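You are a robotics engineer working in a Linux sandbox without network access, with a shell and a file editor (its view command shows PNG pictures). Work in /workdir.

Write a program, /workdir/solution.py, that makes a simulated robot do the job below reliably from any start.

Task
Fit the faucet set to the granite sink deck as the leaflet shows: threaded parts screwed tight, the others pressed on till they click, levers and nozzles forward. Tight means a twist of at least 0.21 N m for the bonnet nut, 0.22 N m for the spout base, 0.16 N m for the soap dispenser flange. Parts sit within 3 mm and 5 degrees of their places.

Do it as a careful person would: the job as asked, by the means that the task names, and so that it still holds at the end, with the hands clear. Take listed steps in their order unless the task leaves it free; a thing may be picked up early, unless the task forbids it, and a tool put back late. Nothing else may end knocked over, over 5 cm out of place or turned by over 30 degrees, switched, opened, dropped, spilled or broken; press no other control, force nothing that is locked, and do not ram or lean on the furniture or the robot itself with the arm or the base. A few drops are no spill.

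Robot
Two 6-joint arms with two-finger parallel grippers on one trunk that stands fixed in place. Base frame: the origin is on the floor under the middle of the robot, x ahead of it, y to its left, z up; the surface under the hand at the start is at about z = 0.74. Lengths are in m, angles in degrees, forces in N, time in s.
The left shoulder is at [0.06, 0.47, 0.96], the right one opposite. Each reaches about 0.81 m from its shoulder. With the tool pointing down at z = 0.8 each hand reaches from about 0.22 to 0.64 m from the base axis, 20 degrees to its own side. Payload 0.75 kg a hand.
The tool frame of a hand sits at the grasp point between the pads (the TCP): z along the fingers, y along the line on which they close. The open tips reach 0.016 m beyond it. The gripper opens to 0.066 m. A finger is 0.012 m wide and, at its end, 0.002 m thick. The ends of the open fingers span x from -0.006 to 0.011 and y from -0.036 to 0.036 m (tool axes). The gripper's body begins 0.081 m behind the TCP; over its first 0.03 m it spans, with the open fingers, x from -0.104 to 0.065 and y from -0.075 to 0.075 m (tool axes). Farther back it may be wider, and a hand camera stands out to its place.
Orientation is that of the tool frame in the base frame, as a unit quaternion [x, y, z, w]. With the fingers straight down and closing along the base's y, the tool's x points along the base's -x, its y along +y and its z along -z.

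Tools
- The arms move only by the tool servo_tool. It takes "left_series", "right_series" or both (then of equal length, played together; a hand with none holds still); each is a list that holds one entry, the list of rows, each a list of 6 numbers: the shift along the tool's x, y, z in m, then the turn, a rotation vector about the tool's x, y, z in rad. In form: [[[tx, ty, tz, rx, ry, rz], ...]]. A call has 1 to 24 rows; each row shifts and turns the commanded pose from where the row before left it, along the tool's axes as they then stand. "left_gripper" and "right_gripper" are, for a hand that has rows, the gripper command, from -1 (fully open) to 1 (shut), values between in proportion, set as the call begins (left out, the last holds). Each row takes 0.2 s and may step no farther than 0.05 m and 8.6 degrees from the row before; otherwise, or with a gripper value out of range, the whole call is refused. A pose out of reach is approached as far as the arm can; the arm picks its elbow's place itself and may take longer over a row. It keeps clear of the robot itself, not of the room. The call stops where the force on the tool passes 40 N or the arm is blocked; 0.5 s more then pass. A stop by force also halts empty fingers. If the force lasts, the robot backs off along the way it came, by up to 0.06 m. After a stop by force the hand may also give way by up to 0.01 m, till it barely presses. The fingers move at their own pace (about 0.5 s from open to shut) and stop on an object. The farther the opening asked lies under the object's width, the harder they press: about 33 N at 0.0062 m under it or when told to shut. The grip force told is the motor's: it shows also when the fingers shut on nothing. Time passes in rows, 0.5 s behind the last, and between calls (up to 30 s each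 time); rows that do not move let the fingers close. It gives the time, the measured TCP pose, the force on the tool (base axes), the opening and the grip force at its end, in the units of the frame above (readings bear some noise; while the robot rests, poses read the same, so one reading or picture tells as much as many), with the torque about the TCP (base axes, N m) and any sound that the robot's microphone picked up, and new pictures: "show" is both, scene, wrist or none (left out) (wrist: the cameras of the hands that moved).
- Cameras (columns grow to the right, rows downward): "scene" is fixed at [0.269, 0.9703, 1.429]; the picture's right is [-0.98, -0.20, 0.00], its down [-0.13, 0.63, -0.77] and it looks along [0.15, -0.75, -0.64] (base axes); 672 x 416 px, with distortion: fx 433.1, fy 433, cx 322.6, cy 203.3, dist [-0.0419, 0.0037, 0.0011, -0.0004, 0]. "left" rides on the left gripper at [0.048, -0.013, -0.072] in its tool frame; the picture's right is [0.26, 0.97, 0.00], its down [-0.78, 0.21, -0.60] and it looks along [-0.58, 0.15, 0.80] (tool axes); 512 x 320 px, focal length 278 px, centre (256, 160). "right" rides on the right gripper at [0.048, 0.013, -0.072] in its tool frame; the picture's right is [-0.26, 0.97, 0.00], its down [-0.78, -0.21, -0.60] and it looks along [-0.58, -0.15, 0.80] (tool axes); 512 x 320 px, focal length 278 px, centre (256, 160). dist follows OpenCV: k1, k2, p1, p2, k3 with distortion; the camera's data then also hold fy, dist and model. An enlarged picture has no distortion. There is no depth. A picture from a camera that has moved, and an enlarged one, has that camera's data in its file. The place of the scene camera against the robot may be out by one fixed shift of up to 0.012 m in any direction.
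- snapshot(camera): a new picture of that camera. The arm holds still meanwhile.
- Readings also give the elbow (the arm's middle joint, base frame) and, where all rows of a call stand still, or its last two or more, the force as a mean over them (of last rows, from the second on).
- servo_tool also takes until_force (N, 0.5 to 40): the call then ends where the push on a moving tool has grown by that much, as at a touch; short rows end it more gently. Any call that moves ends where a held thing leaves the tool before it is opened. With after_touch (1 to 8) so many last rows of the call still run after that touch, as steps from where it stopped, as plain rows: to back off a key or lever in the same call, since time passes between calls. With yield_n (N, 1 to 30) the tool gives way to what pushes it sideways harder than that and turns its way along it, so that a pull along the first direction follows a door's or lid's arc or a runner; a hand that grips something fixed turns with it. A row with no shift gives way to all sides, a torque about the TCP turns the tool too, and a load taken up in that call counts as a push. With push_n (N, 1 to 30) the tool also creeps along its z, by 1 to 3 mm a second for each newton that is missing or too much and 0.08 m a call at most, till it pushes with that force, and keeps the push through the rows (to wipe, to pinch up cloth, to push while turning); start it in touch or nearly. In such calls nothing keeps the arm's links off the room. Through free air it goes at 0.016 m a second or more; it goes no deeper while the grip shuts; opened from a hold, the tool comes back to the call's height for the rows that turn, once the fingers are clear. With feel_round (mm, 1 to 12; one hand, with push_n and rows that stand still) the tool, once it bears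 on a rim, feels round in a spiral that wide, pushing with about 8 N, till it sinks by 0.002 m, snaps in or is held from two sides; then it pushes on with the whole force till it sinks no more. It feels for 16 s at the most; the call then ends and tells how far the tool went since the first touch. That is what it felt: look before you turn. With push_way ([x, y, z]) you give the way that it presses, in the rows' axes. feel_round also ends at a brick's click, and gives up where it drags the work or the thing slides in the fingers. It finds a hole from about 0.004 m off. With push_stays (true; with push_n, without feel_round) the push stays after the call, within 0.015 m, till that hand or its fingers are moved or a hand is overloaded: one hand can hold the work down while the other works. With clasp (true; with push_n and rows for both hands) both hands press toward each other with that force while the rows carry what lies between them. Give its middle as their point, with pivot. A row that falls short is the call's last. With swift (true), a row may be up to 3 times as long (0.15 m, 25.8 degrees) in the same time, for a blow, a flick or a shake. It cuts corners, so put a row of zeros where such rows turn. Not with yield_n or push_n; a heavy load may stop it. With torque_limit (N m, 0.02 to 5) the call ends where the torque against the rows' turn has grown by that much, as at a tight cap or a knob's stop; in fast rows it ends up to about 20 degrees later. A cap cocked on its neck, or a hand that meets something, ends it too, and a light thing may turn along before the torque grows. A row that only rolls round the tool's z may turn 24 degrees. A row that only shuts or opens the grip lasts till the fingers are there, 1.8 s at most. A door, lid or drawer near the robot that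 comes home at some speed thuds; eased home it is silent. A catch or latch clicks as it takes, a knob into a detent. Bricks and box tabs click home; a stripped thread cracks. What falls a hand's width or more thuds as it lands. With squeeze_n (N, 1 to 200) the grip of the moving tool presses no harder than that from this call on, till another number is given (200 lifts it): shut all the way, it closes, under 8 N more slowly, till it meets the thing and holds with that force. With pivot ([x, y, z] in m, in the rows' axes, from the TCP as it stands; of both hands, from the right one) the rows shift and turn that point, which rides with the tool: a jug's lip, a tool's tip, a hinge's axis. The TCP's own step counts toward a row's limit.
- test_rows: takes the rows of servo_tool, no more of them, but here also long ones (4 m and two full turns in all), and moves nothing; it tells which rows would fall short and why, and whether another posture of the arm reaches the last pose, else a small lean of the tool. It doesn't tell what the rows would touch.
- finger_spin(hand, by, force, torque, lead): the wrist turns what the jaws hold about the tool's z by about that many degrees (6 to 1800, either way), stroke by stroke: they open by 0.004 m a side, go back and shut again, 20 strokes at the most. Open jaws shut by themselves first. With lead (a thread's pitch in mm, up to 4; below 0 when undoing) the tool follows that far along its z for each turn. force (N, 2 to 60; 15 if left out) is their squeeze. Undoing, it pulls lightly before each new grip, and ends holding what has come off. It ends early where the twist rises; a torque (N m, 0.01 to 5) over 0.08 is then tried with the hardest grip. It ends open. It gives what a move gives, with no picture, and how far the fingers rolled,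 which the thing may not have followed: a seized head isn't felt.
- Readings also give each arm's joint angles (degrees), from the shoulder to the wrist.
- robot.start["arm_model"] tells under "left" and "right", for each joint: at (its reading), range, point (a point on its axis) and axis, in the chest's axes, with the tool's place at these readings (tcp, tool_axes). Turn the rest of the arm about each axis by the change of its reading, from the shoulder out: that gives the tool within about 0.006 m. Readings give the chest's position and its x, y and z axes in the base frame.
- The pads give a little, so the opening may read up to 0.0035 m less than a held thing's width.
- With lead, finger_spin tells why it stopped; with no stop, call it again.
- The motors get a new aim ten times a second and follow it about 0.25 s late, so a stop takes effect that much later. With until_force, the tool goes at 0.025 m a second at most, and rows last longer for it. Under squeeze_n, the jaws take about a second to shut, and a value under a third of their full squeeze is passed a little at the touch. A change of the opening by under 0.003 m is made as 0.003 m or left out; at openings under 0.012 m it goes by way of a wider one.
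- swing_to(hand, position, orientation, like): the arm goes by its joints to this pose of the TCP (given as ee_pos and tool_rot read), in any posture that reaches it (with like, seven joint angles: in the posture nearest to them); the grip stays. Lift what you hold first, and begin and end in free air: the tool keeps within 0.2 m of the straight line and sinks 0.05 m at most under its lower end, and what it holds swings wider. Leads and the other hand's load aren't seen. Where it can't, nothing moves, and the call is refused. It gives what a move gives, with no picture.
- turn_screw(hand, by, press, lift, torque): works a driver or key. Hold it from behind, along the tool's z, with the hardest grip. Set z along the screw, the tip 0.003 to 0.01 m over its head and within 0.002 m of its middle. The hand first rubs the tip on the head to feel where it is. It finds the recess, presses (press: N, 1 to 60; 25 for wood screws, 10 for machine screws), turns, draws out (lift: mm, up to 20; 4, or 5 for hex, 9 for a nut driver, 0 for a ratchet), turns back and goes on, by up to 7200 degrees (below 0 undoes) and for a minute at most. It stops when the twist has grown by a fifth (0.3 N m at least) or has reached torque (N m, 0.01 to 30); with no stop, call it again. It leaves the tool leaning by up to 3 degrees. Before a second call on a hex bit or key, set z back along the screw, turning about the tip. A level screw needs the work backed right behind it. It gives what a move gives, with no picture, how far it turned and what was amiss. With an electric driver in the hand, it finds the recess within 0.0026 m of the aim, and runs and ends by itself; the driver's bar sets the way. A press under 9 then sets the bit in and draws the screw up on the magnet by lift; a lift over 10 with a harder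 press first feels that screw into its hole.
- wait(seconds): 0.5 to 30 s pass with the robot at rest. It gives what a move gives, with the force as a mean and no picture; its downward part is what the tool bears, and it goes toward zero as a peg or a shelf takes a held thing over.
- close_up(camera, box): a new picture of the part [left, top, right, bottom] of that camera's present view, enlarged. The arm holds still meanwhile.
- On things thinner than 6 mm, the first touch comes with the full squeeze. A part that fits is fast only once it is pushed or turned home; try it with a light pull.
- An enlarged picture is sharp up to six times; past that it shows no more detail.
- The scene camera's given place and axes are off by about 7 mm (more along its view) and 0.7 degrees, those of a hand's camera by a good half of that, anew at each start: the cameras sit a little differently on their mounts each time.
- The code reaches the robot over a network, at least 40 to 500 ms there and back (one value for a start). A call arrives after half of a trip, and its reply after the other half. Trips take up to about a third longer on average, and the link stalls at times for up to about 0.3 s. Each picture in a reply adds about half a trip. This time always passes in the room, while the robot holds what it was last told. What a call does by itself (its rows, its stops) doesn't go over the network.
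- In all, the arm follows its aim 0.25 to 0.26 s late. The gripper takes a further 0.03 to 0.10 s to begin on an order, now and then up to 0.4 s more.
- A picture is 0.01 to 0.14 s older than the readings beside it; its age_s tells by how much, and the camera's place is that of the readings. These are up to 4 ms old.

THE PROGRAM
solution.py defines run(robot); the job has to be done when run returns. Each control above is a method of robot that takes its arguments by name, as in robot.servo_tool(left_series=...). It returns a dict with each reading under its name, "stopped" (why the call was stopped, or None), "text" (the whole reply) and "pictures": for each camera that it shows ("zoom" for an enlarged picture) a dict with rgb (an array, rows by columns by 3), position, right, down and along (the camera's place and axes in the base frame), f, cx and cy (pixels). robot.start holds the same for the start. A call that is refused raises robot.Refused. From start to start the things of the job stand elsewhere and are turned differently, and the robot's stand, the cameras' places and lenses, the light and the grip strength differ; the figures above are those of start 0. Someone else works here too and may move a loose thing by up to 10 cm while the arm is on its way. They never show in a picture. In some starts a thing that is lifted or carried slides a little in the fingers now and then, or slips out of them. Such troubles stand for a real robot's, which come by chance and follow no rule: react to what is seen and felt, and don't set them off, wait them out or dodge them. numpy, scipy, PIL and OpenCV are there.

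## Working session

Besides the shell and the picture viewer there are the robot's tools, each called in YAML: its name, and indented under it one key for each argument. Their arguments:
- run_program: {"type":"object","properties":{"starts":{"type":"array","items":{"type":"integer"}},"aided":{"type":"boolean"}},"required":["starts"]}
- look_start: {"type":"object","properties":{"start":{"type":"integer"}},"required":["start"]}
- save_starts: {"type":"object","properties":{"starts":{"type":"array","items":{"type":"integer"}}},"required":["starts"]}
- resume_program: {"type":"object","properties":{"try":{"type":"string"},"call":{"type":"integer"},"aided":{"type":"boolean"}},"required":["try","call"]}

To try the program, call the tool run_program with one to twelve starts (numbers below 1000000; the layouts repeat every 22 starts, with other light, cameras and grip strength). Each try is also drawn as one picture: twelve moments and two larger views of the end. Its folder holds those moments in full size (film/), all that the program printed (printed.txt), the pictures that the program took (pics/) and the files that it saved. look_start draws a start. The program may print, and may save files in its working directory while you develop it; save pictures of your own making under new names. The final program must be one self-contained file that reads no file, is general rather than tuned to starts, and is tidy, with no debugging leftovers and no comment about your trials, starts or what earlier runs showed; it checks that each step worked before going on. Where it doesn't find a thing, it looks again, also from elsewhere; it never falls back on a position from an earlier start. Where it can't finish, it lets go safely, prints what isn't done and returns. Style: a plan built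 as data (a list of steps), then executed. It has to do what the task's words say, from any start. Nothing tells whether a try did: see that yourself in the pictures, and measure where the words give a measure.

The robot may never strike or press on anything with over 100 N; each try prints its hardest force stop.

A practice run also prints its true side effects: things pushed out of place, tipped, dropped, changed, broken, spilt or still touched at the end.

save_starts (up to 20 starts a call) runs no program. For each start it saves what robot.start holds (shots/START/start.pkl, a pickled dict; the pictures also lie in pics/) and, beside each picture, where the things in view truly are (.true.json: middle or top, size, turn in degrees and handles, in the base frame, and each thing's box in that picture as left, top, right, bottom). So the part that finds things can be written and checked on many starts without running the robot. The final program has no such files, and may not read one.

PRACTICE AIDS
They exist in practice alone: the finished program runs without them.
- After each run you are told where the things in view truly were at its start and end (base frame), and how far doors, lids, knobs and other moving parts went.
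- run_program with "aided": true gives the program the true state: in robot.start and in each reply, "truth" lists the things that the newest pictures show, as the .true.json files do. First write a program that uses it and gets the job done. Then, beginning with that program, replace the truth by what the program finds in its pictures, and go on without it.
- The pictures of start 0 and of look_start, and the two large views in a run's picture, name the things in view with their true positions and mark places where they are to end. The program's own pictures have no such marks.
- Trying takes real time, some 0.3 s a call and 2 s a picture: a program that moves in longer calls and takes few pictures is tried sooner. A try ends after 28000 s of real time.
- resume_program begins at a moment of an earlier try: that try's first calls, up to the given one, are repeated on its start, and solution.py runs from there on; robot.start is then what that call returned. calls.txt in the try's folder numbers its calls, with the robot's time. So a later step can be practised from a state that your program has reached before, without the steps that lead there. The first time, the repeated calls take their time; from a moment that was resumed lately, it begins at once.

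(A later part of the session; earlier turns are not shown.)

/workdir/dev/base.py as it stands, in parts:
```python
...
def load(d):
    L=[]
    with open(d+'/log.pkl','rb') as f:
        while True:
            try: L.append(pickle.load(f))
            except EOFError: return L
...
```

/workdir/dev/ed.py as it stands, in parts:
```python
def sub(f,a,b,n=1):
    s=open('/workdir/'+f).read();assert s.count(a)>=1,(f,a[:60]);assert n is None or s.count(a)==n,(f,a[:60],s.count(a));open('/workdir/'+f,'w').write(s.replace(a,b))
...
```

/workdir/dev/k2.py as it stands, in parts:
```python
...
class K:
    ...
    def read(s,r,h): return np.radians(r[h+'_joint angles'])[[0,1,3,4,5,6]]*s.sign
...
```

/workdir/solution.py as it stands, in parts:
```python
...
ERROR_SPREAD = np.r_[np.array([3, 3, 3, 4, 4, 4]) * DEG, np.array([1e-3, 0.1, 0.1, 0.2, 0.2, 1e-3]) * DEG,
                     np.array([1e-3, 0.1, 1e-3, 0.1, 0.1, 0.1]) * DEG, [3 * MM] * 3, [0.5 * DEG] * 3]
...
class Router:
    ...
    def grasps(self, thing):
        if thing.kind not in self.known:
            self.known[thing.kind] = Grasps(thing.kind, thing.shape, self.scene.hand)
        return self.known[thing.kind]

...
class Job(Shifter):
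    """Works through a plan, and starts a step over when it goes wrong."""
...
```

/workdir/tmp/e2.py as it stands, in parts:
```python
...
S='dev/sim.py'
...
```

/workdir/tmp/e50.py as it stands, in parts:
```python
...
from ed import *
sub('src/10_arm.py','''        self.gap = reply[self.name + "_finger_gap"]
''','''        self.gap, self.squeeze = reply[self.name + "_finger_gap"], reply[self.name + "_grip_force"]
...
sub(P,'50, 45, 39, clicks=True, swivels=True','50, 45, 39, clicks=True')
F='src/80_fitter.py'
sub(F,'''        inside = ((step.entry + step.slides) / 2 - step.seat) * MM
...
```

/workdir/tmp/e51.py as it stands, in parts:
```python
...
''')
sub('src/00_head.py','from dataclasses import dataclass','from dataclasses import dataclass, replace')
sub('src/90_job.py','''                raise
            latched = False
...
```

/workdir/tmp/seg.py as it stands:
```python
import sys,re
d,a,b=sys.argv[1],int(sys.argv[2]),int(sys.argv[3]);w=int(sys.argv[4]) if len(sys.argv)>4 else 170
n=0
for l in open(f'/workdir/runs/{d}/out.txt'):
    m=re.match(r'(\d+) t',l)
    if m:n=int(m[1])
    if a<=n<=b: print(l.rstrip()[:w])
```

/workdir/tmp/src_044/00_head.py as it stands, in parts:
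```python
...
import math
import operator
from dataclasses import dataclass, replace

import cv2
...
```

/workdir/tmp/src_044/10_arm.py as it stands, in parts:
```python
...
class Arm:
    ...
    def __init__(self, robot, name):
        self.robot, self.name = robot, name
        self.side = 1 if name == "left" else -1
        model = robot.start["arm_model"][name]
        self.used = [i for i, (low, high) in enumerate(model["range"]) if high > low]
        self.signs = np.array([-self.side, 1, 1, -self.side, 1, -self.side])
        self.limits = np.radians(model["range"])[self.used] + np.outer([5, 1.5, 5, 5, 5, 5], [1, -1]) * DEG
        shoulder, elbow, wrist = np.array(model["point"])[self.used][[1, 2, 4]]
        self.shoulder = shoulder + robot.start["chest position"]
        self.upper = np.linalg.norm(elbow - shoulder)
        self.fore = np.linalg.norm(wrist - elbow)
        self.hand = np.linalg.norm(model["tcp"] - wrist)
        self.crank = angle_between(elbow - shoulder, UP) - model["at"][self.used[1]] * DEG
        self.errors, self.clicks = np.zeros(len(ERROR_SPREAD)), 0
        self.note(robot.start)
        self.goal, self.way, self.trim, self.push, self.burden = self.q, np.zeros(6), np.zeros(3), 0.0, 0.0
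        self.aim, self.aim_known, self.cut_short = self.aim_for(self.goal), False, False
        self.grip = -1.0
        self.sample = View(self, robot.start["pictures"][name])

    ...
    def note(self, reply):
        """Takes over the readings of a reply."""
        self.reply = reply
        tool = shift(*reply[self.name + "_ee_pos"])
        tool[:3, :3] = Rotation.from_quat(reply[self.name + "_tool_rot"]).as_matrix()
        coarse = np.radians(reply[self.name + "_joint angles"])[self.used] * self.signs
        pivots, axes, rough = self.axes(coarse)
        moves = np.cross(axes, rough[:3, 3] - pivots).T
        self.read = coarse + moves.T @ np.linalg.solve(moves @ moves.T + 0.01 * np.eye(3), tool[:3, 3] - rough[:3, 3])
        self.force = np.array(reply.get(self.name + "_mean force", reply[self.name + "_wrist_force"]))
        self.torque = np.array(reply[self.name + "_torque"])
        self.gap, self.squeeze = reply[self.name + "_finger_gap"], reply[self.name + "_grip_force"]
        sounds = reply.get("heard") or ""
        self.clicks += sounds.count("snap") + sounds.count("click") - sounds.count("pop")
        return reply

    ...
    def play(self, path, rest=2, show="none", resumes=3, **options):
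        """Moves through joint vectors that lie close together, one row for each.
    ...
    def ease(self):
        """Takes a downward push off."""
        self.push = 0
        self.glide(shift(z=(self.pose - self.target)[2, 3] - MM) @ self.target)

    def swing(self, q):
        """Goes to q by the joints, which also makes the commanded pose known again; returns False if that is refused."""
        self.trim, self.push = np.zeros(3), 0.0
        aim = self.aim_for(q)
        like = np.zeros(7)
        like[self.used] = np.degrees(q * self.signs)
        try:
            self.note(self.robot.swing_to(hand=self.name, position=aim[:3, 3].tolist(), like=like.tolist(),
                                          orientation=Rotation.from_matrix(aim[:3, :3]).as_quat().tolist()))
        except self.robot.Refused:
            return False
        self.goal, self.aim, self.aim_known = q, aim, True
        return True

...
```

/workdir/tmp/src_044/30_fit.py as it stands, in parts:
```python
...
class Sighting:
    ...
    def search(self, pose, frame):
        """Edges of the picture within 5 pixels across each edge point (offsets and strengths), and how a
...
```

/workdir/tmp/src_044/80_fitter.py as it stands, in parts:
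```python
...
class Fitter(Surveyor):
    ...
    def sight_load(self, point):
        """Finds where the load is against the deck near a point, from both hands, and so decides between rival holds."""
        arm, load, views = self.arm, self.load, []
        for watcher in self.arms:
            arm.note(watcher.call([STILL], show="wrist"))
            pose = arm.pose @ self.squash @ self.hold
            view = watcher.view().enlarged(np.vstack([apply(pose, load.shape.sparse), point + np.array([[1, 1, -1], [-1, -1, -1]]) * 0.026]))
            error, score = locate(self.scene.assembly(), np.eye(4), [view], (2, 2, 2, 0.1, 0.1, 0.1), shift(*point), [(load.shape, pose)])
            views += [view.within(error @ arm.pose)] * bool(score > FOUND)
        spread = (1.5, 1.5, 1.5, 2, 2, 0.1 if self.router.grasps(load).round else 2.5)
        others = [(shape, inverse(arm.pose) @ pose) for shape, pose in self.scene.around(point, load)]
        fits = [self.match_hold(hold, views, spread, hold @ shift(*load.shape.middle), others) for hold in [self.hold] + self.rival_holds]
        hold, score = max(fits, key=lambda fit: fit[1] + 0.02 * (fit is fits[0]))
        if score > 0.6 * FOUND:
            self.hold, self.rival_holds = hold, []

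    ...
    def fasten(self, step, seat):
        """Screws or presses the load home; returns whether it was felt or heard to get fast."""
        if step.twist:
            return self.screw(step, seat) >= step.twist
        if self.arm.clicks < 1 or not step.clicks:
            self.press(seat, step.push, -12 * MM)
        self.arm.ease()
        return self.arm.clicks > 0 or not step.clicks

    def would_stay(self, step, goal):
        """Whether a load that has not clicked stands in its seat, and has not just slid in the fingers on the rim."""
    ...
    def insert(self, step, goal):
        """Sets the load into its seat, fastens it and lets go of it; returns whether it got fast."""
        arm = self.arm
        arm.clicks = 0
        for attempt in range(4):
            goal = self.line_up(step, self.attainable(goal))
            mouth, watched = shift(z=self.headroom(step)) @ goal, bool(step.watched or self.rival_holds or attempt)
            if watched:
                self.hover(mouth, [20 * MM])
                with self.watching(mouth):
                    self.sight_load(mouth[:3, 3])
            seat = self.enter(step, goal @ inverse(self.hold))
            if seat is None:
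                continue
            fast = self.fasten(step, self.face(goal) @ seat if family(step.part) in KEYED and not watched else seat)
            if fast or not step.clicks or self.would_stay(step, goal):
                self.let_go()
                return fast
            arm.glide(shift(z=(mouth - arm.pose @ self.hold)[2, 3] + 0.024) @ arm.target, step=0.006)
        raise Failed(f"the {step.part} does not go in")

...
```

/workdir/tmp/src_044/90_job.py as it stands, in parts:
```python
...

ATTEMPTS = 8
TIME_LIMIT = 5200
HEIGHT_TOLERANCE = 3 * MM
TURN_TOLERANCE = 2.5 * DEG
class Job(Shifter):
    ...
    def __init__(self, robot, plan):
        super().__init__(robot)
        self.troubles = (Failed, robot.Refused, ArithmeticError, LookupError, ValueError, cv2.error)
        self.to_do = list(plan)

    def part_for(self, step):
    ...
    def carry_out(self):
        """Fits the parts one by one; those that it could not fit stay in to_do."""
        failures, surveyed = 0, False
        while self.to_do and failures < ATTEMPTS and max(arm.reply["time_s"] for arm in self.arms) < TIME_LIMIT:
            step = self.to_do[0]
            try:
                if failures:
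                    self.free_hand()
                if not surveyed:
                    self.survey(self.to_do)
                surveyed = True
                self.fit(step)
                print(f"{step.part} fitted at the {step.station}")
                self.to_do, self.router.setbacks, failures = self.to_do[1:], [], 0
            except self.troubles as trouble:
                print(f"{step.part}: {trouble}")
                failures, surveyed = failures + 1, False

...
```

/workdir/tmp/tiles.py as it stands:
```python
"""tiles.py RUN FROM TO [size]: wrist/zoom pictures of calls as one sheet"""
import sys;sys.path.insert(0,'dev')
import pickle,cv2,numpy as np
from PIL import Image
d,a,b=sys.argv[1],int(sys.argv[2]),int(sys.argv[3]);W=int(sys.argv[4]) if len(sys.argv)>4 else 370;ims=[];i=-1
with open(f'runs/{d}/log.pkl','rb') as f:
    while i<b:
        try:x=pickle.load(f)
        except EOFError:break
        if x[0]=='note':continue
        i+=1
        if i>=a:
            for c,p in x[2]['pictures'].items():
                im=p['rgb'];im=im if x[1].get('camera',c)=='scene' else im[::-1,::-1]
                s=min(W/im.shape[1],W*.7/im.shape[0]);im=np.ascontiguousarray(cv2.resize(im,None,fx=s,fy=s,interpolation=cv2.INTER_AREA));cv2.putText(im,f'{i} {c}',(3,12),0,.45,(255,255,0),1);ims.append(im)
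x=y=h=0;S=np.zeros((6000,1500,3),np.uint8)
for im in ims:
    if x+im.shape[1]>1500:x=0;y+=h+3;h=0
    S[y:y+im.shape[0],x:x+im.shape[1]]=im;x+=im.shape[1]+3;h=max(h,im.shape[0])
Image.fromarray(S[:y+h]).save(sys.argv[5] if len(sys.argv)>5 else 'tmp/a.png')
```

```bash
cd /workdir; python3 - <<'E'
from PIL import Image
import glob
print(sorted(glob.glob('runs/044_start100/film/*'))[-3:], Image.open('runs/044_start100/film.png').size)
E
sed -n '/^STEP 17/,/^STEP 18/p' runs/044_start105/out.txt | tail -42 | cut -c1-200
```

```text
['runs/044_start100/film/09_2381s.png', 'runs/044_start100/film/10_3091s.png', 'runs/044_start100/film/11_3336s.png'] (1280, 1000)
1110 t2224 r n2  at [361.5 -9.9 765.3] err [2.3 2.3 1.6] [0.2 -0.3 0.1] F[-0 -1 2] T[-0.13 0.12 -0.05] gap 22.4 
1111 t2227 r n9  at [361.0 -13.2 811.6] err [1.7 -1.1 -0.1] [-0.4 -0.2 -0.2] F[-1 -1 -5] T[0.14 -0.09 0.07] gap 22.4 
   fit pump head 1.2 score 0.44 moved [-0.1 0.1 -0.2] turned [-0.7 -1.5 -0.8] -> [7.9 0.5 20.6]
   fit pump head 3.5 score 0.51 moved [-0.1 0.1 0.3] turned [-0.6 -2.7 -0.7] -> [7.6 0.5 20.6]
   fit pump head 1 score 0.44 moved [0.0 -0.5 -0.6] turned [-0.5 -0.4 -3.5] -> [8.0 0.7 20.5]
1113 t2229 r n7  at [499.9 -104.7 900.8] err [-1.9 0.4 -1.5] [-0.1 0.1 -0.1] F[-1 -1 -5] T[0.08 -0.18 0.02] gap 22.4 
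   fit pump head 1.2 score 0.27 moved [0.2 -0.5 -0.4] turned [-0.4 -0.7 -0.5] -> [7.8 0.3 20.0]
   fit pump head 3.5 score 0.26 moved [0.1 -0.5 -0.6] turned [-0.8 -0.3 -0.6] -> [7.8 0.5 19.9]
   fit pump head 1 score 0.26 moved [0.1 -0.5 -0.2] turned [-0.4 -0.5 -0.5] -> [7.7 0.3 20.2]
   fit deck+ 2 score 0.48 moved [0.6 0.9 -0.2] turned [-0.1 0.0 -0.0] -> [0.6 0.1 -0.3]
1116 t2233 r n7  at [510.8 -132.5 903.0] err [-1.9 -0.5 1.4] [-0.4 0.1 0.2] F[2 2 -3] T[0.13 -0.15 0.01] gap 22.4 
1117 t2237 l n14  at [341.0 357.3 1058.6] err [1.0 -2.7 -1.4] [0.2 -0.0 -0.4] F[1 1 4] T[0.02 0.21 -0.10] gap 39.4 
1118 t2238 l n1  at [341.1 357.2 1058.3] err [1.1 -2.8 -1.7] [0.3 0.1 -0.4] F[0 1 4] T[0.09 0.24 -0.09] gap 39.4 
   fit deck+ 2 score 0.46 moved [0.2 -0.1 0.5] turned [-0.0 0.0 -0.0] -> [0.2 0.1 0.6]
1120 t2240 r n1  at [511.6 -132.1 905.8] err [-1.1 -0.1 4.2] [-0.1 -0.1 0.1] F[3 2 -2] T[-0.09 0.06 0.02] gap 22.4 
   fit deck+ 2 score 0.50 moved [-0.3 0.1 0.0] turned [-0.0 0.0 -0.0] -> [-0.3 0.2 0.0]
   fit pump head 1.5 score 0.34 moved [-1.8 0.9 3.5] turned [3.0 -2.1 3.7] -> [5.9 -0.7 22.5]
   fit pump head 1.5 score 0.35 moved [-1.7 0.4 3.2] turned [2.7 -2.7 3.2] -> [5.8 -0.7 22.6]
   fit pump head 1.5 score 0.31 moved [-1.8 0.3 1.9] turned [2.2 1.0 2.4] -> [6.4 -0.5 22.5]
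  sighted #1121 [3.4 0.3 0.9] turn [-1.0 -2.9 -4.3] rivals 2 0
1122 t2244 l n14  at [223.1 548.4 1117.6] err [3.1 -1.6 -2.4] [-0.0 0.4 -0.2] F[1 0 -5] T[0.09 -0.23 -0.04] gap 39.4 
1123 t2246 r n5  at [512.3 -132.0 901.7] err [1.1 0.3 0.2] [-0.0 -0.1 -0.2] F[-10 -7 -2] T[0.04 -0.13 0.01] gap 22.4 
1124 t2248 r n4  at [512.1 -132.4 893.9] err [0.9 -0.2 0.4] [-0.0 -0.1 -0.2] F[1 1 2] T[-0.03 0.09 -0.01] gap 22.4 
1125 t2249 r n4  at [511.8 -132.6 888.9] err [0.6 -0.3 1.4] [-0.0 -0.1 -0.1] F[2 2 3] T[-0.11 0.14 -0.02] gap 22.4 
1126 t2250 r n3  at [511.2 -133.2 883.6] err [0.0 -0.9 -2.3] [-0.0 -0.1 -0.1] F[2 1 3] T[-0.12 0.18 0.03] gap 22.4 push 2 
1127 t2252 r n4  at [510.2 -133.8 875.6] err [-1.0 -1.6 -5.0] [-0.5 0.6 -0.2] F[-1 -1 2] T[-0.10 0.15 0.00] gap 22.4 push 2 
  enter #1127 calls 5 [-1.0 -1.6]
1128 t2253 r n5  at [511.7 -132.7 872.6] err [1.5 1.1 0.0] [-0.2 -0.0 -0.1] F[6 4 13] T[-0.14 0.18 0.00] gap 22.4 push 3 
1129 t2255 r n3  at [511.5 -133.2 871.8] err [1.3 0.7 2.1] [0.0 -0.2 -0.1] F[1 1 16] T[-0.01 -0.04 0.02] gap 22.4 push 7 heard: snap
1130 t2256 r n3  at [511.3 -133.1 871.8] err [1.1 0.8 1.0] [-0.0 -0.2 -0.0] F[1 1 3] T[0.11 -0.11 0.00] gap 22.4 
1131 t2257 r n2  at [511.1 -132.9 871.8] err [0.9 0.9 1.0] [0.0 -0.2 0.0] F[2 2 0] T[-0.12 0.09 0.02] gap 39.4 
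1132 t2259 r n7  at [505.5 -137.9 905.9] err [1.1 -0.5 0.8] [-0.2 -0.3 -0.3] F[1 0 -4] T[0.11 -0.19 0.03] gap 39.4 
1133 t2261 r n4  at [471.3 -135.1 936.0] err [0.4 0.3 0.9] [-0.2 -0.3 -0.3] F[9 7 -0] T[0.14 -0.10 0.04] gap 65.9 
   fit deck+ 2 score 0.52 moved [0.3 -0.0 -0.3] turned [-0.0 -0.0 0.0] -> [0.4 -0.7 -0.5]
   fit pump head 0.4 score 0.34 moved [-0.7 -2.0 0.3] turned [0.2 -0.6 4.5] -> [509.4 -133.1 849.5]
1135 t2263 r n1  at [467.5 -139.7 930.0] err [49.5 -8.5 15.2] [101.1 14.0 -104.8] F[8 7 -0] T[0.16 -0.11 -0.02] gap 65.9 
1136 t2268 r n24  at [418.2 -132.6 916.8] err [0.2 -1.4 2.0] [-0.4 -0.3 0.0] F[0 2 2] T[-0.11 -0.06 -0.17] gap 65.9 
   fit deck+ 2 score 0.56 moved [-0.8 0.1 0.8] turned [0.0 -0.0 0.0] -> [-0.7 0.3 0.8]
   fit pump head 0.4 score 0.43 moved [-0.7 0.1 -0.6] turned [-0.3 -1.1 -0.6] -> [508.8 -133.0 849.6]
  check #1137 h -0.2 turn 3.9 lean 1
SNAP 18_1137 1137
STEP 18 sprayer #1137 t2268
```

```bash
cd /workdir; python3 tmp/seg.py 044_start67 749 773 215; python3 tmp/tiles.py 044_start67 749 773 370 tmp/a.png
```

```text
750 t1713 l n13  at [607.6 64.6 917.7] err [-0.9 -0.3 -0.5] [0.3 -0.2 -0.1] F[3 -3 3] T[0.12 0.17 0.02] gap 20.0
   fit blue button 1.2 score 0.54 moved [0.5 0.1 0.3] turned [0.2 -0.1 -0.2] -> [14.7 0.6 24.7]
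   fit blue button 3.5 score 0.49 moved [0.4 0.1 0.4] turned [0.2 -0.2 -0.3] -> [14.6 0.6 24.9]
   fit deck+ 2 score 0.53 moved [0.0 -0.4 0.3] turned [0.0 0.1 -0.5] -> [-2.0 4.9 1.2]
753 t1716 l n5  at [616.0 77.6 913.4] err [-1.2 1.2 -3.7] [0.3 0.3 -0.3] F[-11 8 -1] T[0.03 0.00 0.01] gap 20.0
754 t1717 l n4  at [617.8 77.4 907.7] err [0.6 1.0 -1.4] [0.3 0.2 0.0] F[-4 3 1] T[0.06 0.17 -0.01] gap 20.0
755 t1719 l n4  at [618.8 76.6 903.8] err [1.6 0.2 0.7] [0.1 -0.1 0.0] F[3 -1 3] T[0.09 0.16 -0.03] gap 20.0
756 t1720 l n3  at [617.8 76.6 895.7] err [0.6 0.2 -5.1] [0.2 -0.1 -0.0] F[9 -5 3] T[0.03 0.10 -0.03] gap 20.0 push 1
  enter #756 calls 4 [0.6 0.2]
757 t1722 l n5  at [617.4 76.6 892.3] err [-0.4 -0.0 -0.4] [0.2 -0.2 -0.0] F[2 -2 2] T[-0.06 -0.05 -0.01] gap 20.0 push 1
758 t1723 l n4  at [617.6 76.5 891.2] err [-0.2 -0.1 1.9] [0.2 -0.2 -0.0] F[0 -0 5] T[0.09 0.12 0.00] gap 20.0 push 3
759 t1724 l n3  at [618.0 76.1 890.7] err [0.2 -0.5 2.5] [0.1 -0.4 -0.0] F[5 -4 13] T[0.07 0.02 0.03] gap 20.0 push 7
760 t1726 l n3  at [618.0 75.6 889.9] err [0.2 -1.0 2.3] [-0.1 -0.6 -0.1] F[11 -8 16] T[0.22 0.14 -0.02] gap 20.0 push 12 heard: snap
761 t1727 l n3  at [616.9 77.3 892.3] err [-0.9 0.8 3.4] [0.2 -0.0 -0.1] F[-6 4 -2] T[-0.17 -0.20 0.02] gap 20.0 heard: pop
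  NOT FAST #761
762 t1730 r n12  at [341.6 -359.1 1059.5] err [1.6 0.9 -0.5] [0.2 0.2 0.2] F[0 -0 3] T[-0.05 0.21 0.08] gap 36.3
763 t1731 l n1  at [617.0 77.2 892.6] err [-0.8 0.6 3.7] [0.2 -0.0 -0.1] F[-4 3 -2] T[-0.13 -0.19 0.02] gap 20.0
   fit deck+ 2 score 0.44 moved [0.1 -0.0 1.1] turned [-0.0 0.0 -0.0] -> [0.0 -0.2 1.2]
765 t1732 r n1  at [341.3 -359.1 1059.0] err [1.3 0.9 -1.0] [0.2 0.3 0.2] F[-0 -1 3] T[-0.10 0.18 0.05] gap 36.3
   fit deck+ 2 score 0.46 moved [0.2 -0.9 -1.6] turned [-0.0 0.0 0.0] -> [0.2 -1.4 -1.6]
   fit blue button 1.5 score 0.29 moved [2.7 -1.1 -3.2] turned [1.2 -0.1 -0.9] -> [17.3 -0.8 21.5]
   fit blue button 1.5 score 0.24 moved [4.2 0.2 3.8] turned [-0.5 -0.0 0.4] -> [14.2 0.2 23.5]
   fit blue button 1.5 score 0.27 moved [5.3 -0.6 -1.1] turned [1.3 0.0 -0.9] -> [17.3 -0.9 21.5]
  sighted #766 [-3.9 1.1 1.5] turn [-1.3 0.8 -0.0] rivals 2 0
767 t1736 r n12  at [221.0 -550.5 1118.1] err [1.0 -0.5 -1.9] [0.4 0.4 0.1] F[1 -0 -4] T[-0.07 -0.22 0.02] gap 36.3
  STAY #767 False [-4.3 2.1 1.7] lean 1.5
768 t1738 l n7  at [617.0 77.4 915.6] err [-0.8 0.9 -2.6] [0.7 0.3 0.2] F[-1 1 -6] T[-0.13 -0.17 0.04] gap 20.0
769 t1740 l n3  at [617.0 95.7 915.4] err [-0.9 0.2 -2.7] [0.5 0.1 -0.3] F[15 -10 -1] T[0.03 0.14 0.05] gap 20.0
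   fit blue button 1.2 score 0.42 moved [-0.8 0.2 -1.2] turned [0.2 -0.2 -0.0] -> [16.5 -0.6 20.3]
   fit blue button 3.5 score 0.37 moved [-1.0 0.6 2.5] turned [-0.1 7.2 0.5] -> [17.3 -0.1 23.2]
   fit deck+ 2 score 0.19 moved [-0.1 0.7 0.3] turned [-0.0 0.1 -0.1] -> [-1.0 0.7 1.0]
  TROUBLE #771 Lost('the deck is not where it was') < fit mount insert line_up follow_deck
773 t1748 l n21  at [533.2 135.8 788.5] err [-2.7 -0.6 -0.8] [0.3 -0.0 -0.0] F[2 -2 1] T[0.10 0.10 0.09] gap 20.0
```

View /workdir/tmp/a.png

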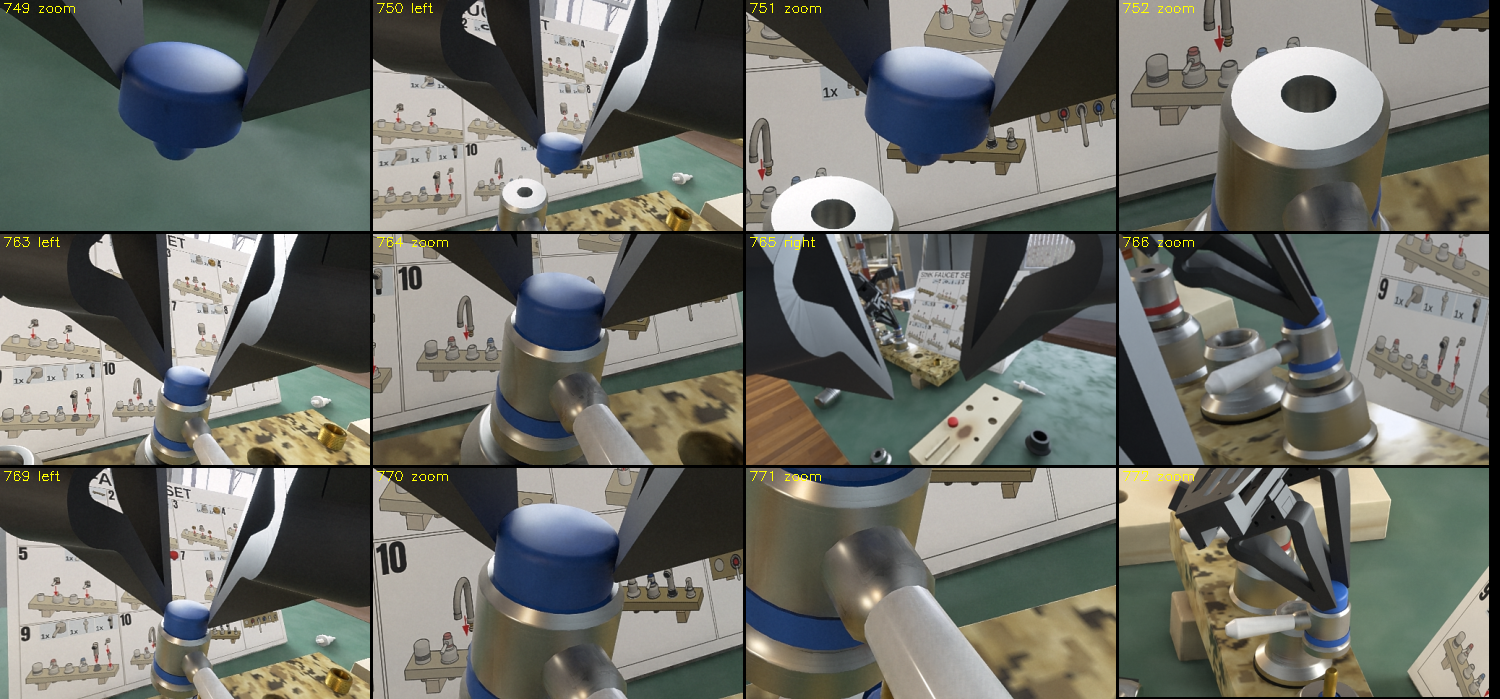

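View /workdir/runs/044_start100/film.png

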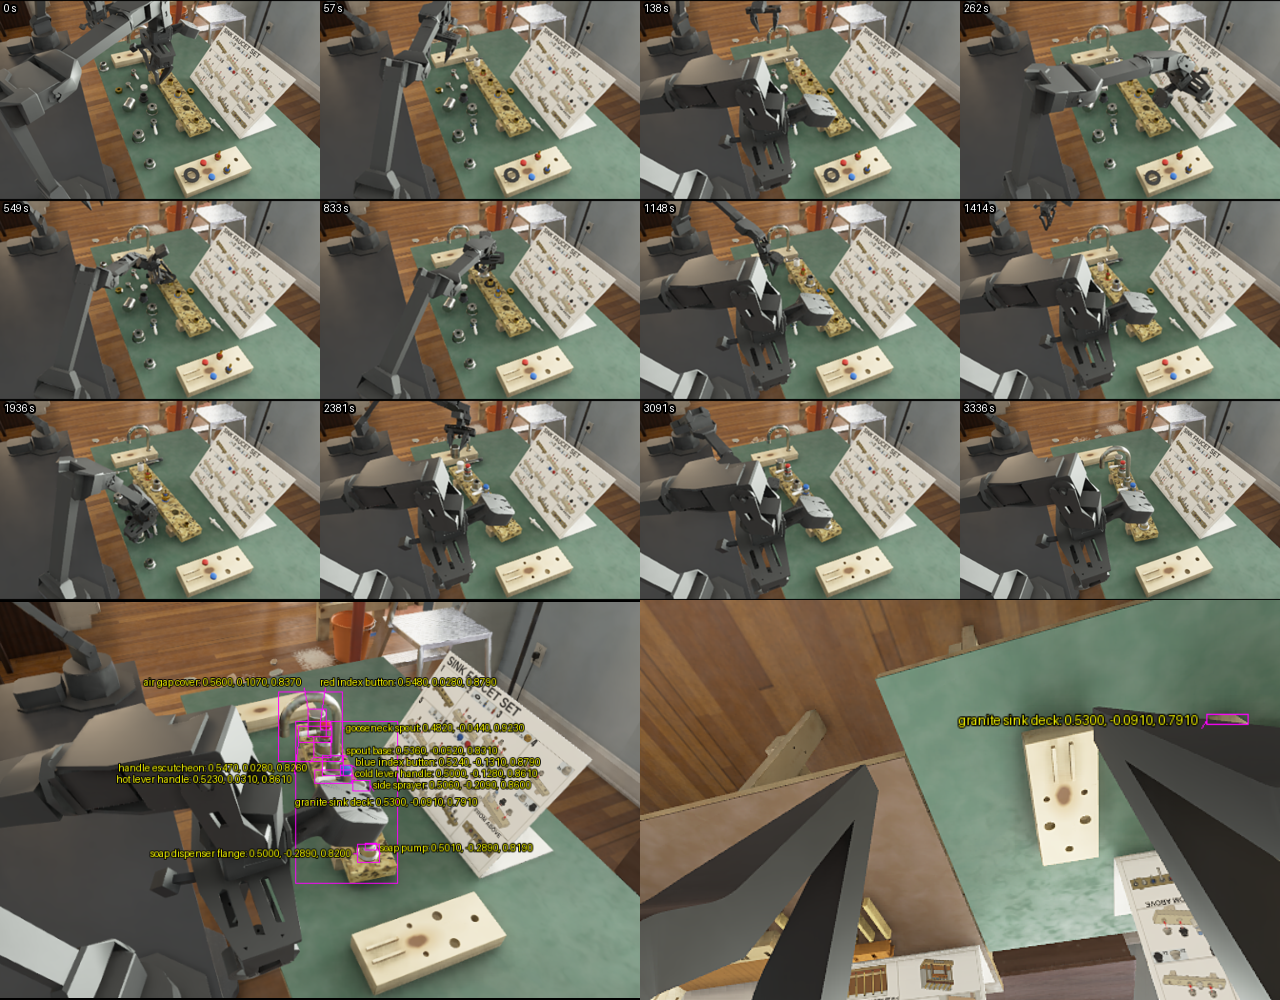

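```bash
cd /workdir; grep -h "heard:.*pop" runs/04[234]_*/out.txt | cut -c1-150 | head -8; python3 tmp/seg.py 044_start67 686 693 170 | grep -v fit
python3 - <<'E'
import sys;sys.path.insert(0,'dev')
from ed import sub
sub('src/10_arm.py','''    def swing(self, q):''','''    def relax(self):
        """Takes a push off and leaves the joints where their friction holds them, so that the tool neither sinks nor pulls."""
        self.push, self.goal, self.way = 0.0, self.q, np.zeros(6)
        self.play([self.goal])

    def swing(self, q):''')
sub('src/80_fitter.py','''        self.arm.ease()
        return self.arm.clicks > 0 or not step.clicks''','''        if self.arm.clicks > 0:
            self.arm.relax()
        else:
            self.arm.ease()
        return self.arm.clicks > 0 or not step.clicks''')
sub('src/80_fitter.py','0.1 if self.router.grasps(load).round else 2.5)','0.1 if self.router.grasps(load).round or self.grip.sides else 2.5)')
sub('src/00_head.py','import operator\n','import operator\nimport time\n')
sub('src/90_job.py','ATTEMPTS = 8\nTIME_LIMIT = 5200\n','ATTEMPTS = 12\nTIME_LIMIT = 4200\n')
sub('src/90_job.py','''        self.to_do = list(plan)
''','''        self.to_do, self.deadline = list(plan), time.monotonic() + TIME_LIMIT

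    def rounds(self, count):
        """Counts up to a number of rounds, as long as there is time."""
        return itertools.takewhile(lambda _: time.monotonic() < self.deadline, range(count))
''')
for n in (8,14,6): sub('src/90_job.py',f'for _ in range({n}):',f'for _ in self.rounds({n}):')
sub('src/90_job.py','max(arm.reply["time_s"] for arm in self.arms) < TIME_LIMIT','time.monotonic() < self.deadline')
E
diff -r tmp/src_044 src; python3 dev/build.py
python3 - <<'E'
import ast,builtins,dis,types,time
src=open('/workdir/solution.py').read();code=compile(src,'s','exec');ns={'__name__':'__main__'};exec(code,ns)
def walk(c):
    yield c
    for k in c.co_consts:
        if isinstance(k,types.CodeType): yield from walk(k)
print('undefined:',{i.argval for c in walk(code) for i in dis.get_instructions(c) if i.opname=='LOAD_GLOBAL' and i.argval not in ns and not hasattr(builtins,i.argval)}, 'time ok:',ns['time'] is time)
E
tail -8 solution.py; grep -c "pickle\|H\.\(out\|robot\)\|STAGE" solution.py
```

```text
676 t1698 r n4  at [550.5 82.7 890.8] err [-1.0 -1.3 0.6] [0.3 -0.4 -0.6] F[16 15 -1] T[-0.06 0.04 0.08] gap 20.3 heard: pop
610 t1383 r n3  at [550.6 8.6 894.5] err [-0.5 -0.6 -0.7] [0.1 -0.3 0.0] F[-1 -1 9] T[-0.06 0.03 0.04] gap 20.5 push 7 heard: pop
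622 t1386 l n3  at [586.7 56.9 885.6] err [1.2 -0.3 6.2] [-0.2 -0.6 -0.4] F[3 -4 -6] T[-0.20 -0.10 -0.05] gap 27.3 push -4 heard: pop
703 t1798 l n3  at [503.8 329.2 881.6] err [-0.8 -0.6 1.2] [-0.1 -0.1 -0.0] F[-3 -1 -8] T[-0.08 -0.09 -0.01] gap 27.3 push -8 heard: pop
666 t1460 r n3  at [550.4 20.6 894.5] err [0.3 0.0 1.0] [0.1 -0.0 0.5] F[-2 -2 1] T[-0.07 0.10 0.00] gap 20.4 heard: pop
800 t1741 r n3  at [515.3 -32.1 895.9] err [-0.3 -0.0 1.2] [0.3 -0.2 0.3] F[-3 -3 -0] T[0.22 -0.15 -0.02] gap 20.2 heard: pop
663 t1414 r n4  at [602.3 20.3 900.9] err [0.3 -0.3 4.2] [-0.0 -0.4 0.3] F[-9 -5 -1] T[0.05 -0.07 -0.14] gap 20.4 heard: pop
857 t2141 l n4  at [503.6 40.7 885.4] err [0.2 -0.7 3.5] [-0.5 -0.4 -0.4] F[-0 0 -8] T[-0.11 -0.01 0.01] gap 29.3 push -4 heard: pop
686 t1593 l n1  at [619.4 75.7 877.0] err [0.4 0.8 -1.8] [0.4 0.6 0.3] F[0 -0 1] T[0.05 0.05 0.01] gap 27.3 push 2
688 t1595 l n4  at [618.6 75.4 871.1] err [-0.9 -0.2 -3.0] [0.6 0.8 0.3] F[-11 8 0] T[-0.21 -0.20 0.01] gap 27.3 push 3
689 t1596 l n4  at [619.8 74.6 870.4] err [0.2 -1.0 2.3] [0.5 0.4 0.2] F[1 -2 14] T[0.18 0.36 0.02] gap 27.3 push 5
690 t1598 l n3  at [619.6 74.4 870.2] err [0.1 -1.2 2.8] [0.4 0.4 0.0] F[2 -3 16] T[0.20 0.19 0.07] gap 27.3 push 11
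691 t1599 l n3  at [619.5 74.3 870.0] err [-0.0 -1.3 2.8] [0.3 0.3 -0.1] F[8 -7 20] T[0.23 0.15 0.05] gap 27.3 push 16
692 t1600 l n3  at [618.4 74.6 864.8] err [-1.1 -1.0 -2.2] [0.3 0.5 -0.4] F[13 -11 22] T[0.18 0.11 -0.04] gap 27.3 push 22 heard: snap
693 t1602 l n4  at [618.1 75.3 865.4] err [-1.4 -0.3 1.6] [0.2 0.5 -0.2] F[-14 10 1] T[-0.28 -0.14 -0.25] gap 27.3
diff -r tmp/src_044/00_head.py src/00_head.py
12a13
> import time
diff -r tmp/src_044/10_arm.py src/10_arm.py
233a234,238
>     def relax(self):
>         """Takes a push off and leaves the joints where their friction holds them, so that the tool neither sinks nor pulls."""
>         self.push, self.goal, self.way = 0.0, self.q, np.zeros(6)
>         self.play([self.goal])
> 
diff -r tmp/src_044/80_fitter.py src/80_fitter.py
110c110
<         spread = (1.5, 1.5, 1.5, 2, 2, 0.1 if self.router.grasps(load).round else 2.5)
---
>         spread = (1.5, 1.5, 1.5, 2, 2, 0.1 if self.router.grasps(load).round or self.grip.sides else 2.5)
272c272,275
<         self.arm.ease()
---
>         if self.arm.clicks > 0:
>             self.arm.relax()
>         else:
>             self.arm.ease()
diff -r tmp/src_044/90_job.py src/90_job.py
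3,4c3,4
< ATTEMPTS = 8
< TIME_LIMIT = 5200
---
> ATTEMPTS = 12
> TIME_LIMIT = 4200
15c15,19
<         self.to_do = list(plan)
---
>         self.to_do, self.deadline = list(plan), time.monotonic() + TIME_LIMIT
> 
>     def rounds(self, count):
>         """Counts up to a number of rounds, as long as there is time."""
>         return itertools.takewhile(lambda _: time.monotonic() < self.deadline, range(count))
25c29
<         for _ in range(8):
---
>         for _ in self.rounds(8):
49c53
<         for _ in range(14):
---
>         for _ in self.rounds(14):
80c84
<         for _ in range(6):
---
>         for _ in self.rounds(6):
103c107
<         while self.to_do and failures < ATTEMPTS and max(arm.reply["time_s"] for arm in self.arms) < TIME_LIMIT:
---
>         while self.to_do and failures < ATTEMPTS and time.monotonic() < self.deadline:
undefined: set() time ok: True
                print(trouble)


def run(robot):
    job = Job(robot, PLAN)
    job.carry_out()
    job.withdraw()
    print("Not done: " + ", ".join(step.part for step in job.to_do) if job.to_do else "All parts are fitted.")
0
```

```bash
cd /workdir; python3 - <<'E'
import re,glob
for f in sorted(glob.glob('runs/04[234]_*/out.txt')):
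    step=None;S={}
    for l in open(f):
        m=re.match(r'STEP (\d+) (.*?) #',l)
        if m: step=m[2]
        m=re.match(r'(\d+) t\d+ .*heard: (.*)',l)
        if m and re.search('snap|pop|click',m[2]):
            p=re.search(r'push (-?\d+)',l);z=re.search(r'at \[\S+ \S+ (\S+)\]',l)[1];g=re.search(r'gap (\S+)',l)[1]
            S.setdefault(step,[]).append(f"{m[1]}:{m[2].strip()[:12]}(z{z[1:]} p{p[1] if p else ''} g{g[:2]})")
        elif re.match(r'  (NOT FAST|again|STAY)',l): S.setdefault(step,[]).append(re.sub(r' #\d+','',l.strip())[:20])
    for k,v in S.items():
        if any('pop' in x for x in v) and not(f[5:8]!='044' and len(v)>9): print(f[5:-8],k,' '.join(v)[:330])
    if '044' in f: print('   ',f[5:-8],'no snap in:',[k for k in('cold lever','hot lever','blue button','red button','cap','cover','holder','pump head','spout') if not any('snap' in x or 'click' in x.split(':')[-1][:5] for x in S.get(k,[]))])
E
```

```text
042_start21 red button 675:snap(z91.2 p22 g20) 676:pop(z90.8 p g20) 677:snap(z91.0 p g36)
042_start30 blue button 610:pop(z94.5 p7 g20) 612:snap(z93.2 p17 g20) 613:snap(z93.2 p22 g20)
042_start32 cold lever 610:snap(z76.1 p16 g27) 622:pop(z85.6 p-4 g27) 636:snap(z76.5 p15 g27)
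042_start33 hot lever 690:snap(z74.0 p18 g27) 703:pop(z81.6 p-8 g27) 719:snap(z77.7 p15 g27)
042_start37 blue button 665:snap(z94.5 p11 g20) 666:pop(z94.5 p g20) 667:snap(z93.7 p g36)
042_start40 blue button 799:snap(z95.7 p17 g20) 800:pop(z95.9 p g20) 801:snap(z95.9 p g36)
042_start53 blue button 662:snap(z97.7 p17 g20) 663:pop(z00.9 p g20) NOT FAST 678:snap(z09.4 p15 g8.) again True clicks 1
042_start56 hot lever 845:snap(z77.4 p12 g27) 857:pop(z85.4 p-4 g29) 924:snap(z80.4 p10 g27)
042_start56 red button 971:pop(z98.3 p8 g20) 972:snap, snap(z97.6 p12 g20) 973:pop(z97.9 p g20) 974:snap(z97.7 p g36)
043_start1 cold lever 643:snap(z74.4 p21 g27) 655:pop(z80.6 p-4 g29) 679:snap(z56.2 p26 g29)
043_start1 pump head 1105:snap(z62.4 p14 g22) 1120:pop(z07.6 p-16 g22) 1148:snap(z64.7 p12 g22)
043_start1 spout 1337:snap(z02.7 p18 g19) 1358:pop(z33.8 p g19) 1374:pop(z01.1 p g38) 1375:snap(z26.7 p g38)
043_start42 hot lever 696:snap(z73.2 p10 g27) 709:pop(z82.9 p-8 g29) 727:snap(z69.1 p16 g27) 740:pop(z85.3 p-8 g29) 757:snap(z77.1 p14 g29)
043_start42 red button 824:snap(z96.5 p11 g20) 825:pop(z96.3 p g20) NOT FAST STAY True [-0.6 0.3  832:snap(z96.3 p g36) again True clicks 0
043_start43 red button 691:pop(z91.9 p1 g20) 696:snap, snap(z89.5 p18 g20)
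043_start43 sprayer 1145:pop(z52.0 p g25) 1146:snap(z54.3 p g40)
043_start44 cold lever 695:snap(z76.9 p12 g27) 707:pop(z85.1 p-4 g28) 729:snap(z78.9 p18 g27)
043_start44 red button 826:snap(z97.8 p17 g20) 827:pop(z03.0 p g20) NOT FAST STAY True [0.6 0.5 3 845:snap(z08.0 p11 g7.) again True clicks 1
043_start44 spout 1310:snap(z46.7 p21 g19) 1334:pop(z008.0 p g16)
043_start46 blue button 857:snap(z96.9 p13 g20) 858:pop(z96.7 p g20) NOT FAST STAY True [-1.6 -0.6 877:snap(z06.0 p13 g8.) again True clicks 1
043_start49 red button 648:snap(z97.2 p16 g20) 649:pop(z97.4 p g20) NOT FAST STAY True [0.3 0.8 - 656:snap(z98.1 p g36) again True clicks 0
043_start83 spout 975:snap(z13.4 p15 g19) 1010:pop(z61.6 p g21)
    044_start100 no snap in: []
    044_start105 no snap in: []
044_start51 red button 1120:snap(z95.3 p19 g20) 1121:pop(z96.2 p g20) NOT FAST STAY True [2.5 -1.5  1142:snap(z05.4 p14 g8.) again True clicks 1
    044_start51 no snap in: []
044_start59 blue button 693:pop(z96.2 p4 g20) 695:snap, snap(z95.2 p13 g20)
    044_start59 no snap in: []
044_start64 blue button 797:pop(z94.7 p5 g20) 799:snap(z93.0 p14 g20) NOT FAST STAY True [0.3 0.2 - 807:snap(z93.3 p g36) again True clicks 0
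    044_start64 no snap in: []
044_start66 red button 706:snap(z97.1 p18 g20) 707:pop(z97.8 p g20) NOT FAST STAY True [-0.8 1.2  714:snap(z98.0 p g35) again True clicks 0
    044_start66 no snap in: []
044_start67 blue button 760:snap(z89.9 p12 g20) 761:pop(z92.3 p g20) NOT FAST STAY False [-4.3 2.1
    044_start67 no snap in: ['red button', 'cap', 'cover', 'holder', 'pump head', 'spout']
    044_start68 no snap in: []
    044_start70 no snap in: []
    044_start80 no snap in: []
044_start85 blue button 939:snap(z94.5 p15 g20) 940:pop(z94.9 p g20) NOT FAST STAY True [-0.8 -1.1 947:snap(z95.1 p g36) again True clicks 0
    044_start85 no snap in: []
    044_start97 no snap in: []
```

```bash
cd /workdir; python3 - <<'E'
import sys;sys.path.insert(0,'dev')
from ed import sub
sub('src/10_arm.py','self.errors, self.clicks = np.zeros(len(ERROR_SPREAD)), 0','self.errors, self.clicks, self.has_clicked = np.zeros(len(ERROR_SPREAD)), 0, False')
sub('src/10_arm.py','''        self.clicks += sounds.count("snap") + sounds.count("click") - sounds.count("pop")
''','''        clicks = sounds.count("snap") + sounds.count("click")
        self.clicks += clicks - sounds.count("pop")
        self.has_clicked |= clicks > 0
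''')
sub('src/80_fitter.py','''lets go of it; returns whether it got fast."""
        arm = self.arm
        arm.clicks = 0
''','''lets go of it; returns whether it got fast.

        Once it has clicked it is not lifted again, even if a catch then pops, since the part below could come along.
        """
        arm = self.arm
        arm.clicks, arm.has_clicked = 0, False
''')
sub('src/80_fitter.py','if fast or not step.clicks or self.would_stay(step, goal):','if fast or not step.clicks or arm.has_clicked or self.would_stay(step, goal):')
E
python3 dev/build.py; grep -n "has_clicked\|^TIME_LIMIT" solution.py | cut -c1-150
OMP_NUM_THREADS=1 python3 - <<'E'
import pickle
ns={'__name__':'s'};import sys,types
m=types.ModuleType('s');sys.modules['s']=m;exec(compile(open('/workdir/solution.py').read(),'s','exec'),m.__dict__)
class R:
    class Refused(Exception): pass
    start=pickle.load(open('/workdir/shots/0/start.pkl','rb'))
    def servo_tool(s,**k): print('rows',[[round(x,4) for x in r] for r in k['left_series'][0]]);return {**s.start,'stopped':None,'text':'','heard':'snap, pop'}
j=m.Job(R(),m.PLAN);a=j.arms[0];a.relax();print(a.clicks,a.has_clicked,list(j.rounds(3)))
E
```

```text
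135:        self.errors, self.clicks, self.has_clicked = np.zeros(len(ERROR_SPREAD)), 0, False
239:        self.has_clicked |= clicks > 0
2396:        arm.clicks, arm.has_clicked = 0, False
2408:            if fast or not step.clicks or arm.has_clicked or self.would_stay(step, goal):
2644:TIME_LIMIT = 4200
rows [[0.0, 0.0, 0.0, -0.0, -0.0, 0.0], [0.0, 0.0, 0.0, 0.0, 0.0, 0.0], [0.0, 0.0, 0.0, 0.0, 0.0, 0.0]]
0 True [0, 1, 2]
```

```bash
cd /workdir; sed -i 's/^TIME_LIMIT = 4200/TIME_LIMIT = 3840/' src/90_job.py; python3 dev/build.py; grep -n "^TIME_LIMIT" solution.py; cp solution.py tmp/solution_045.py
```

```text
2644:TIME_LIMIT = 3840
```

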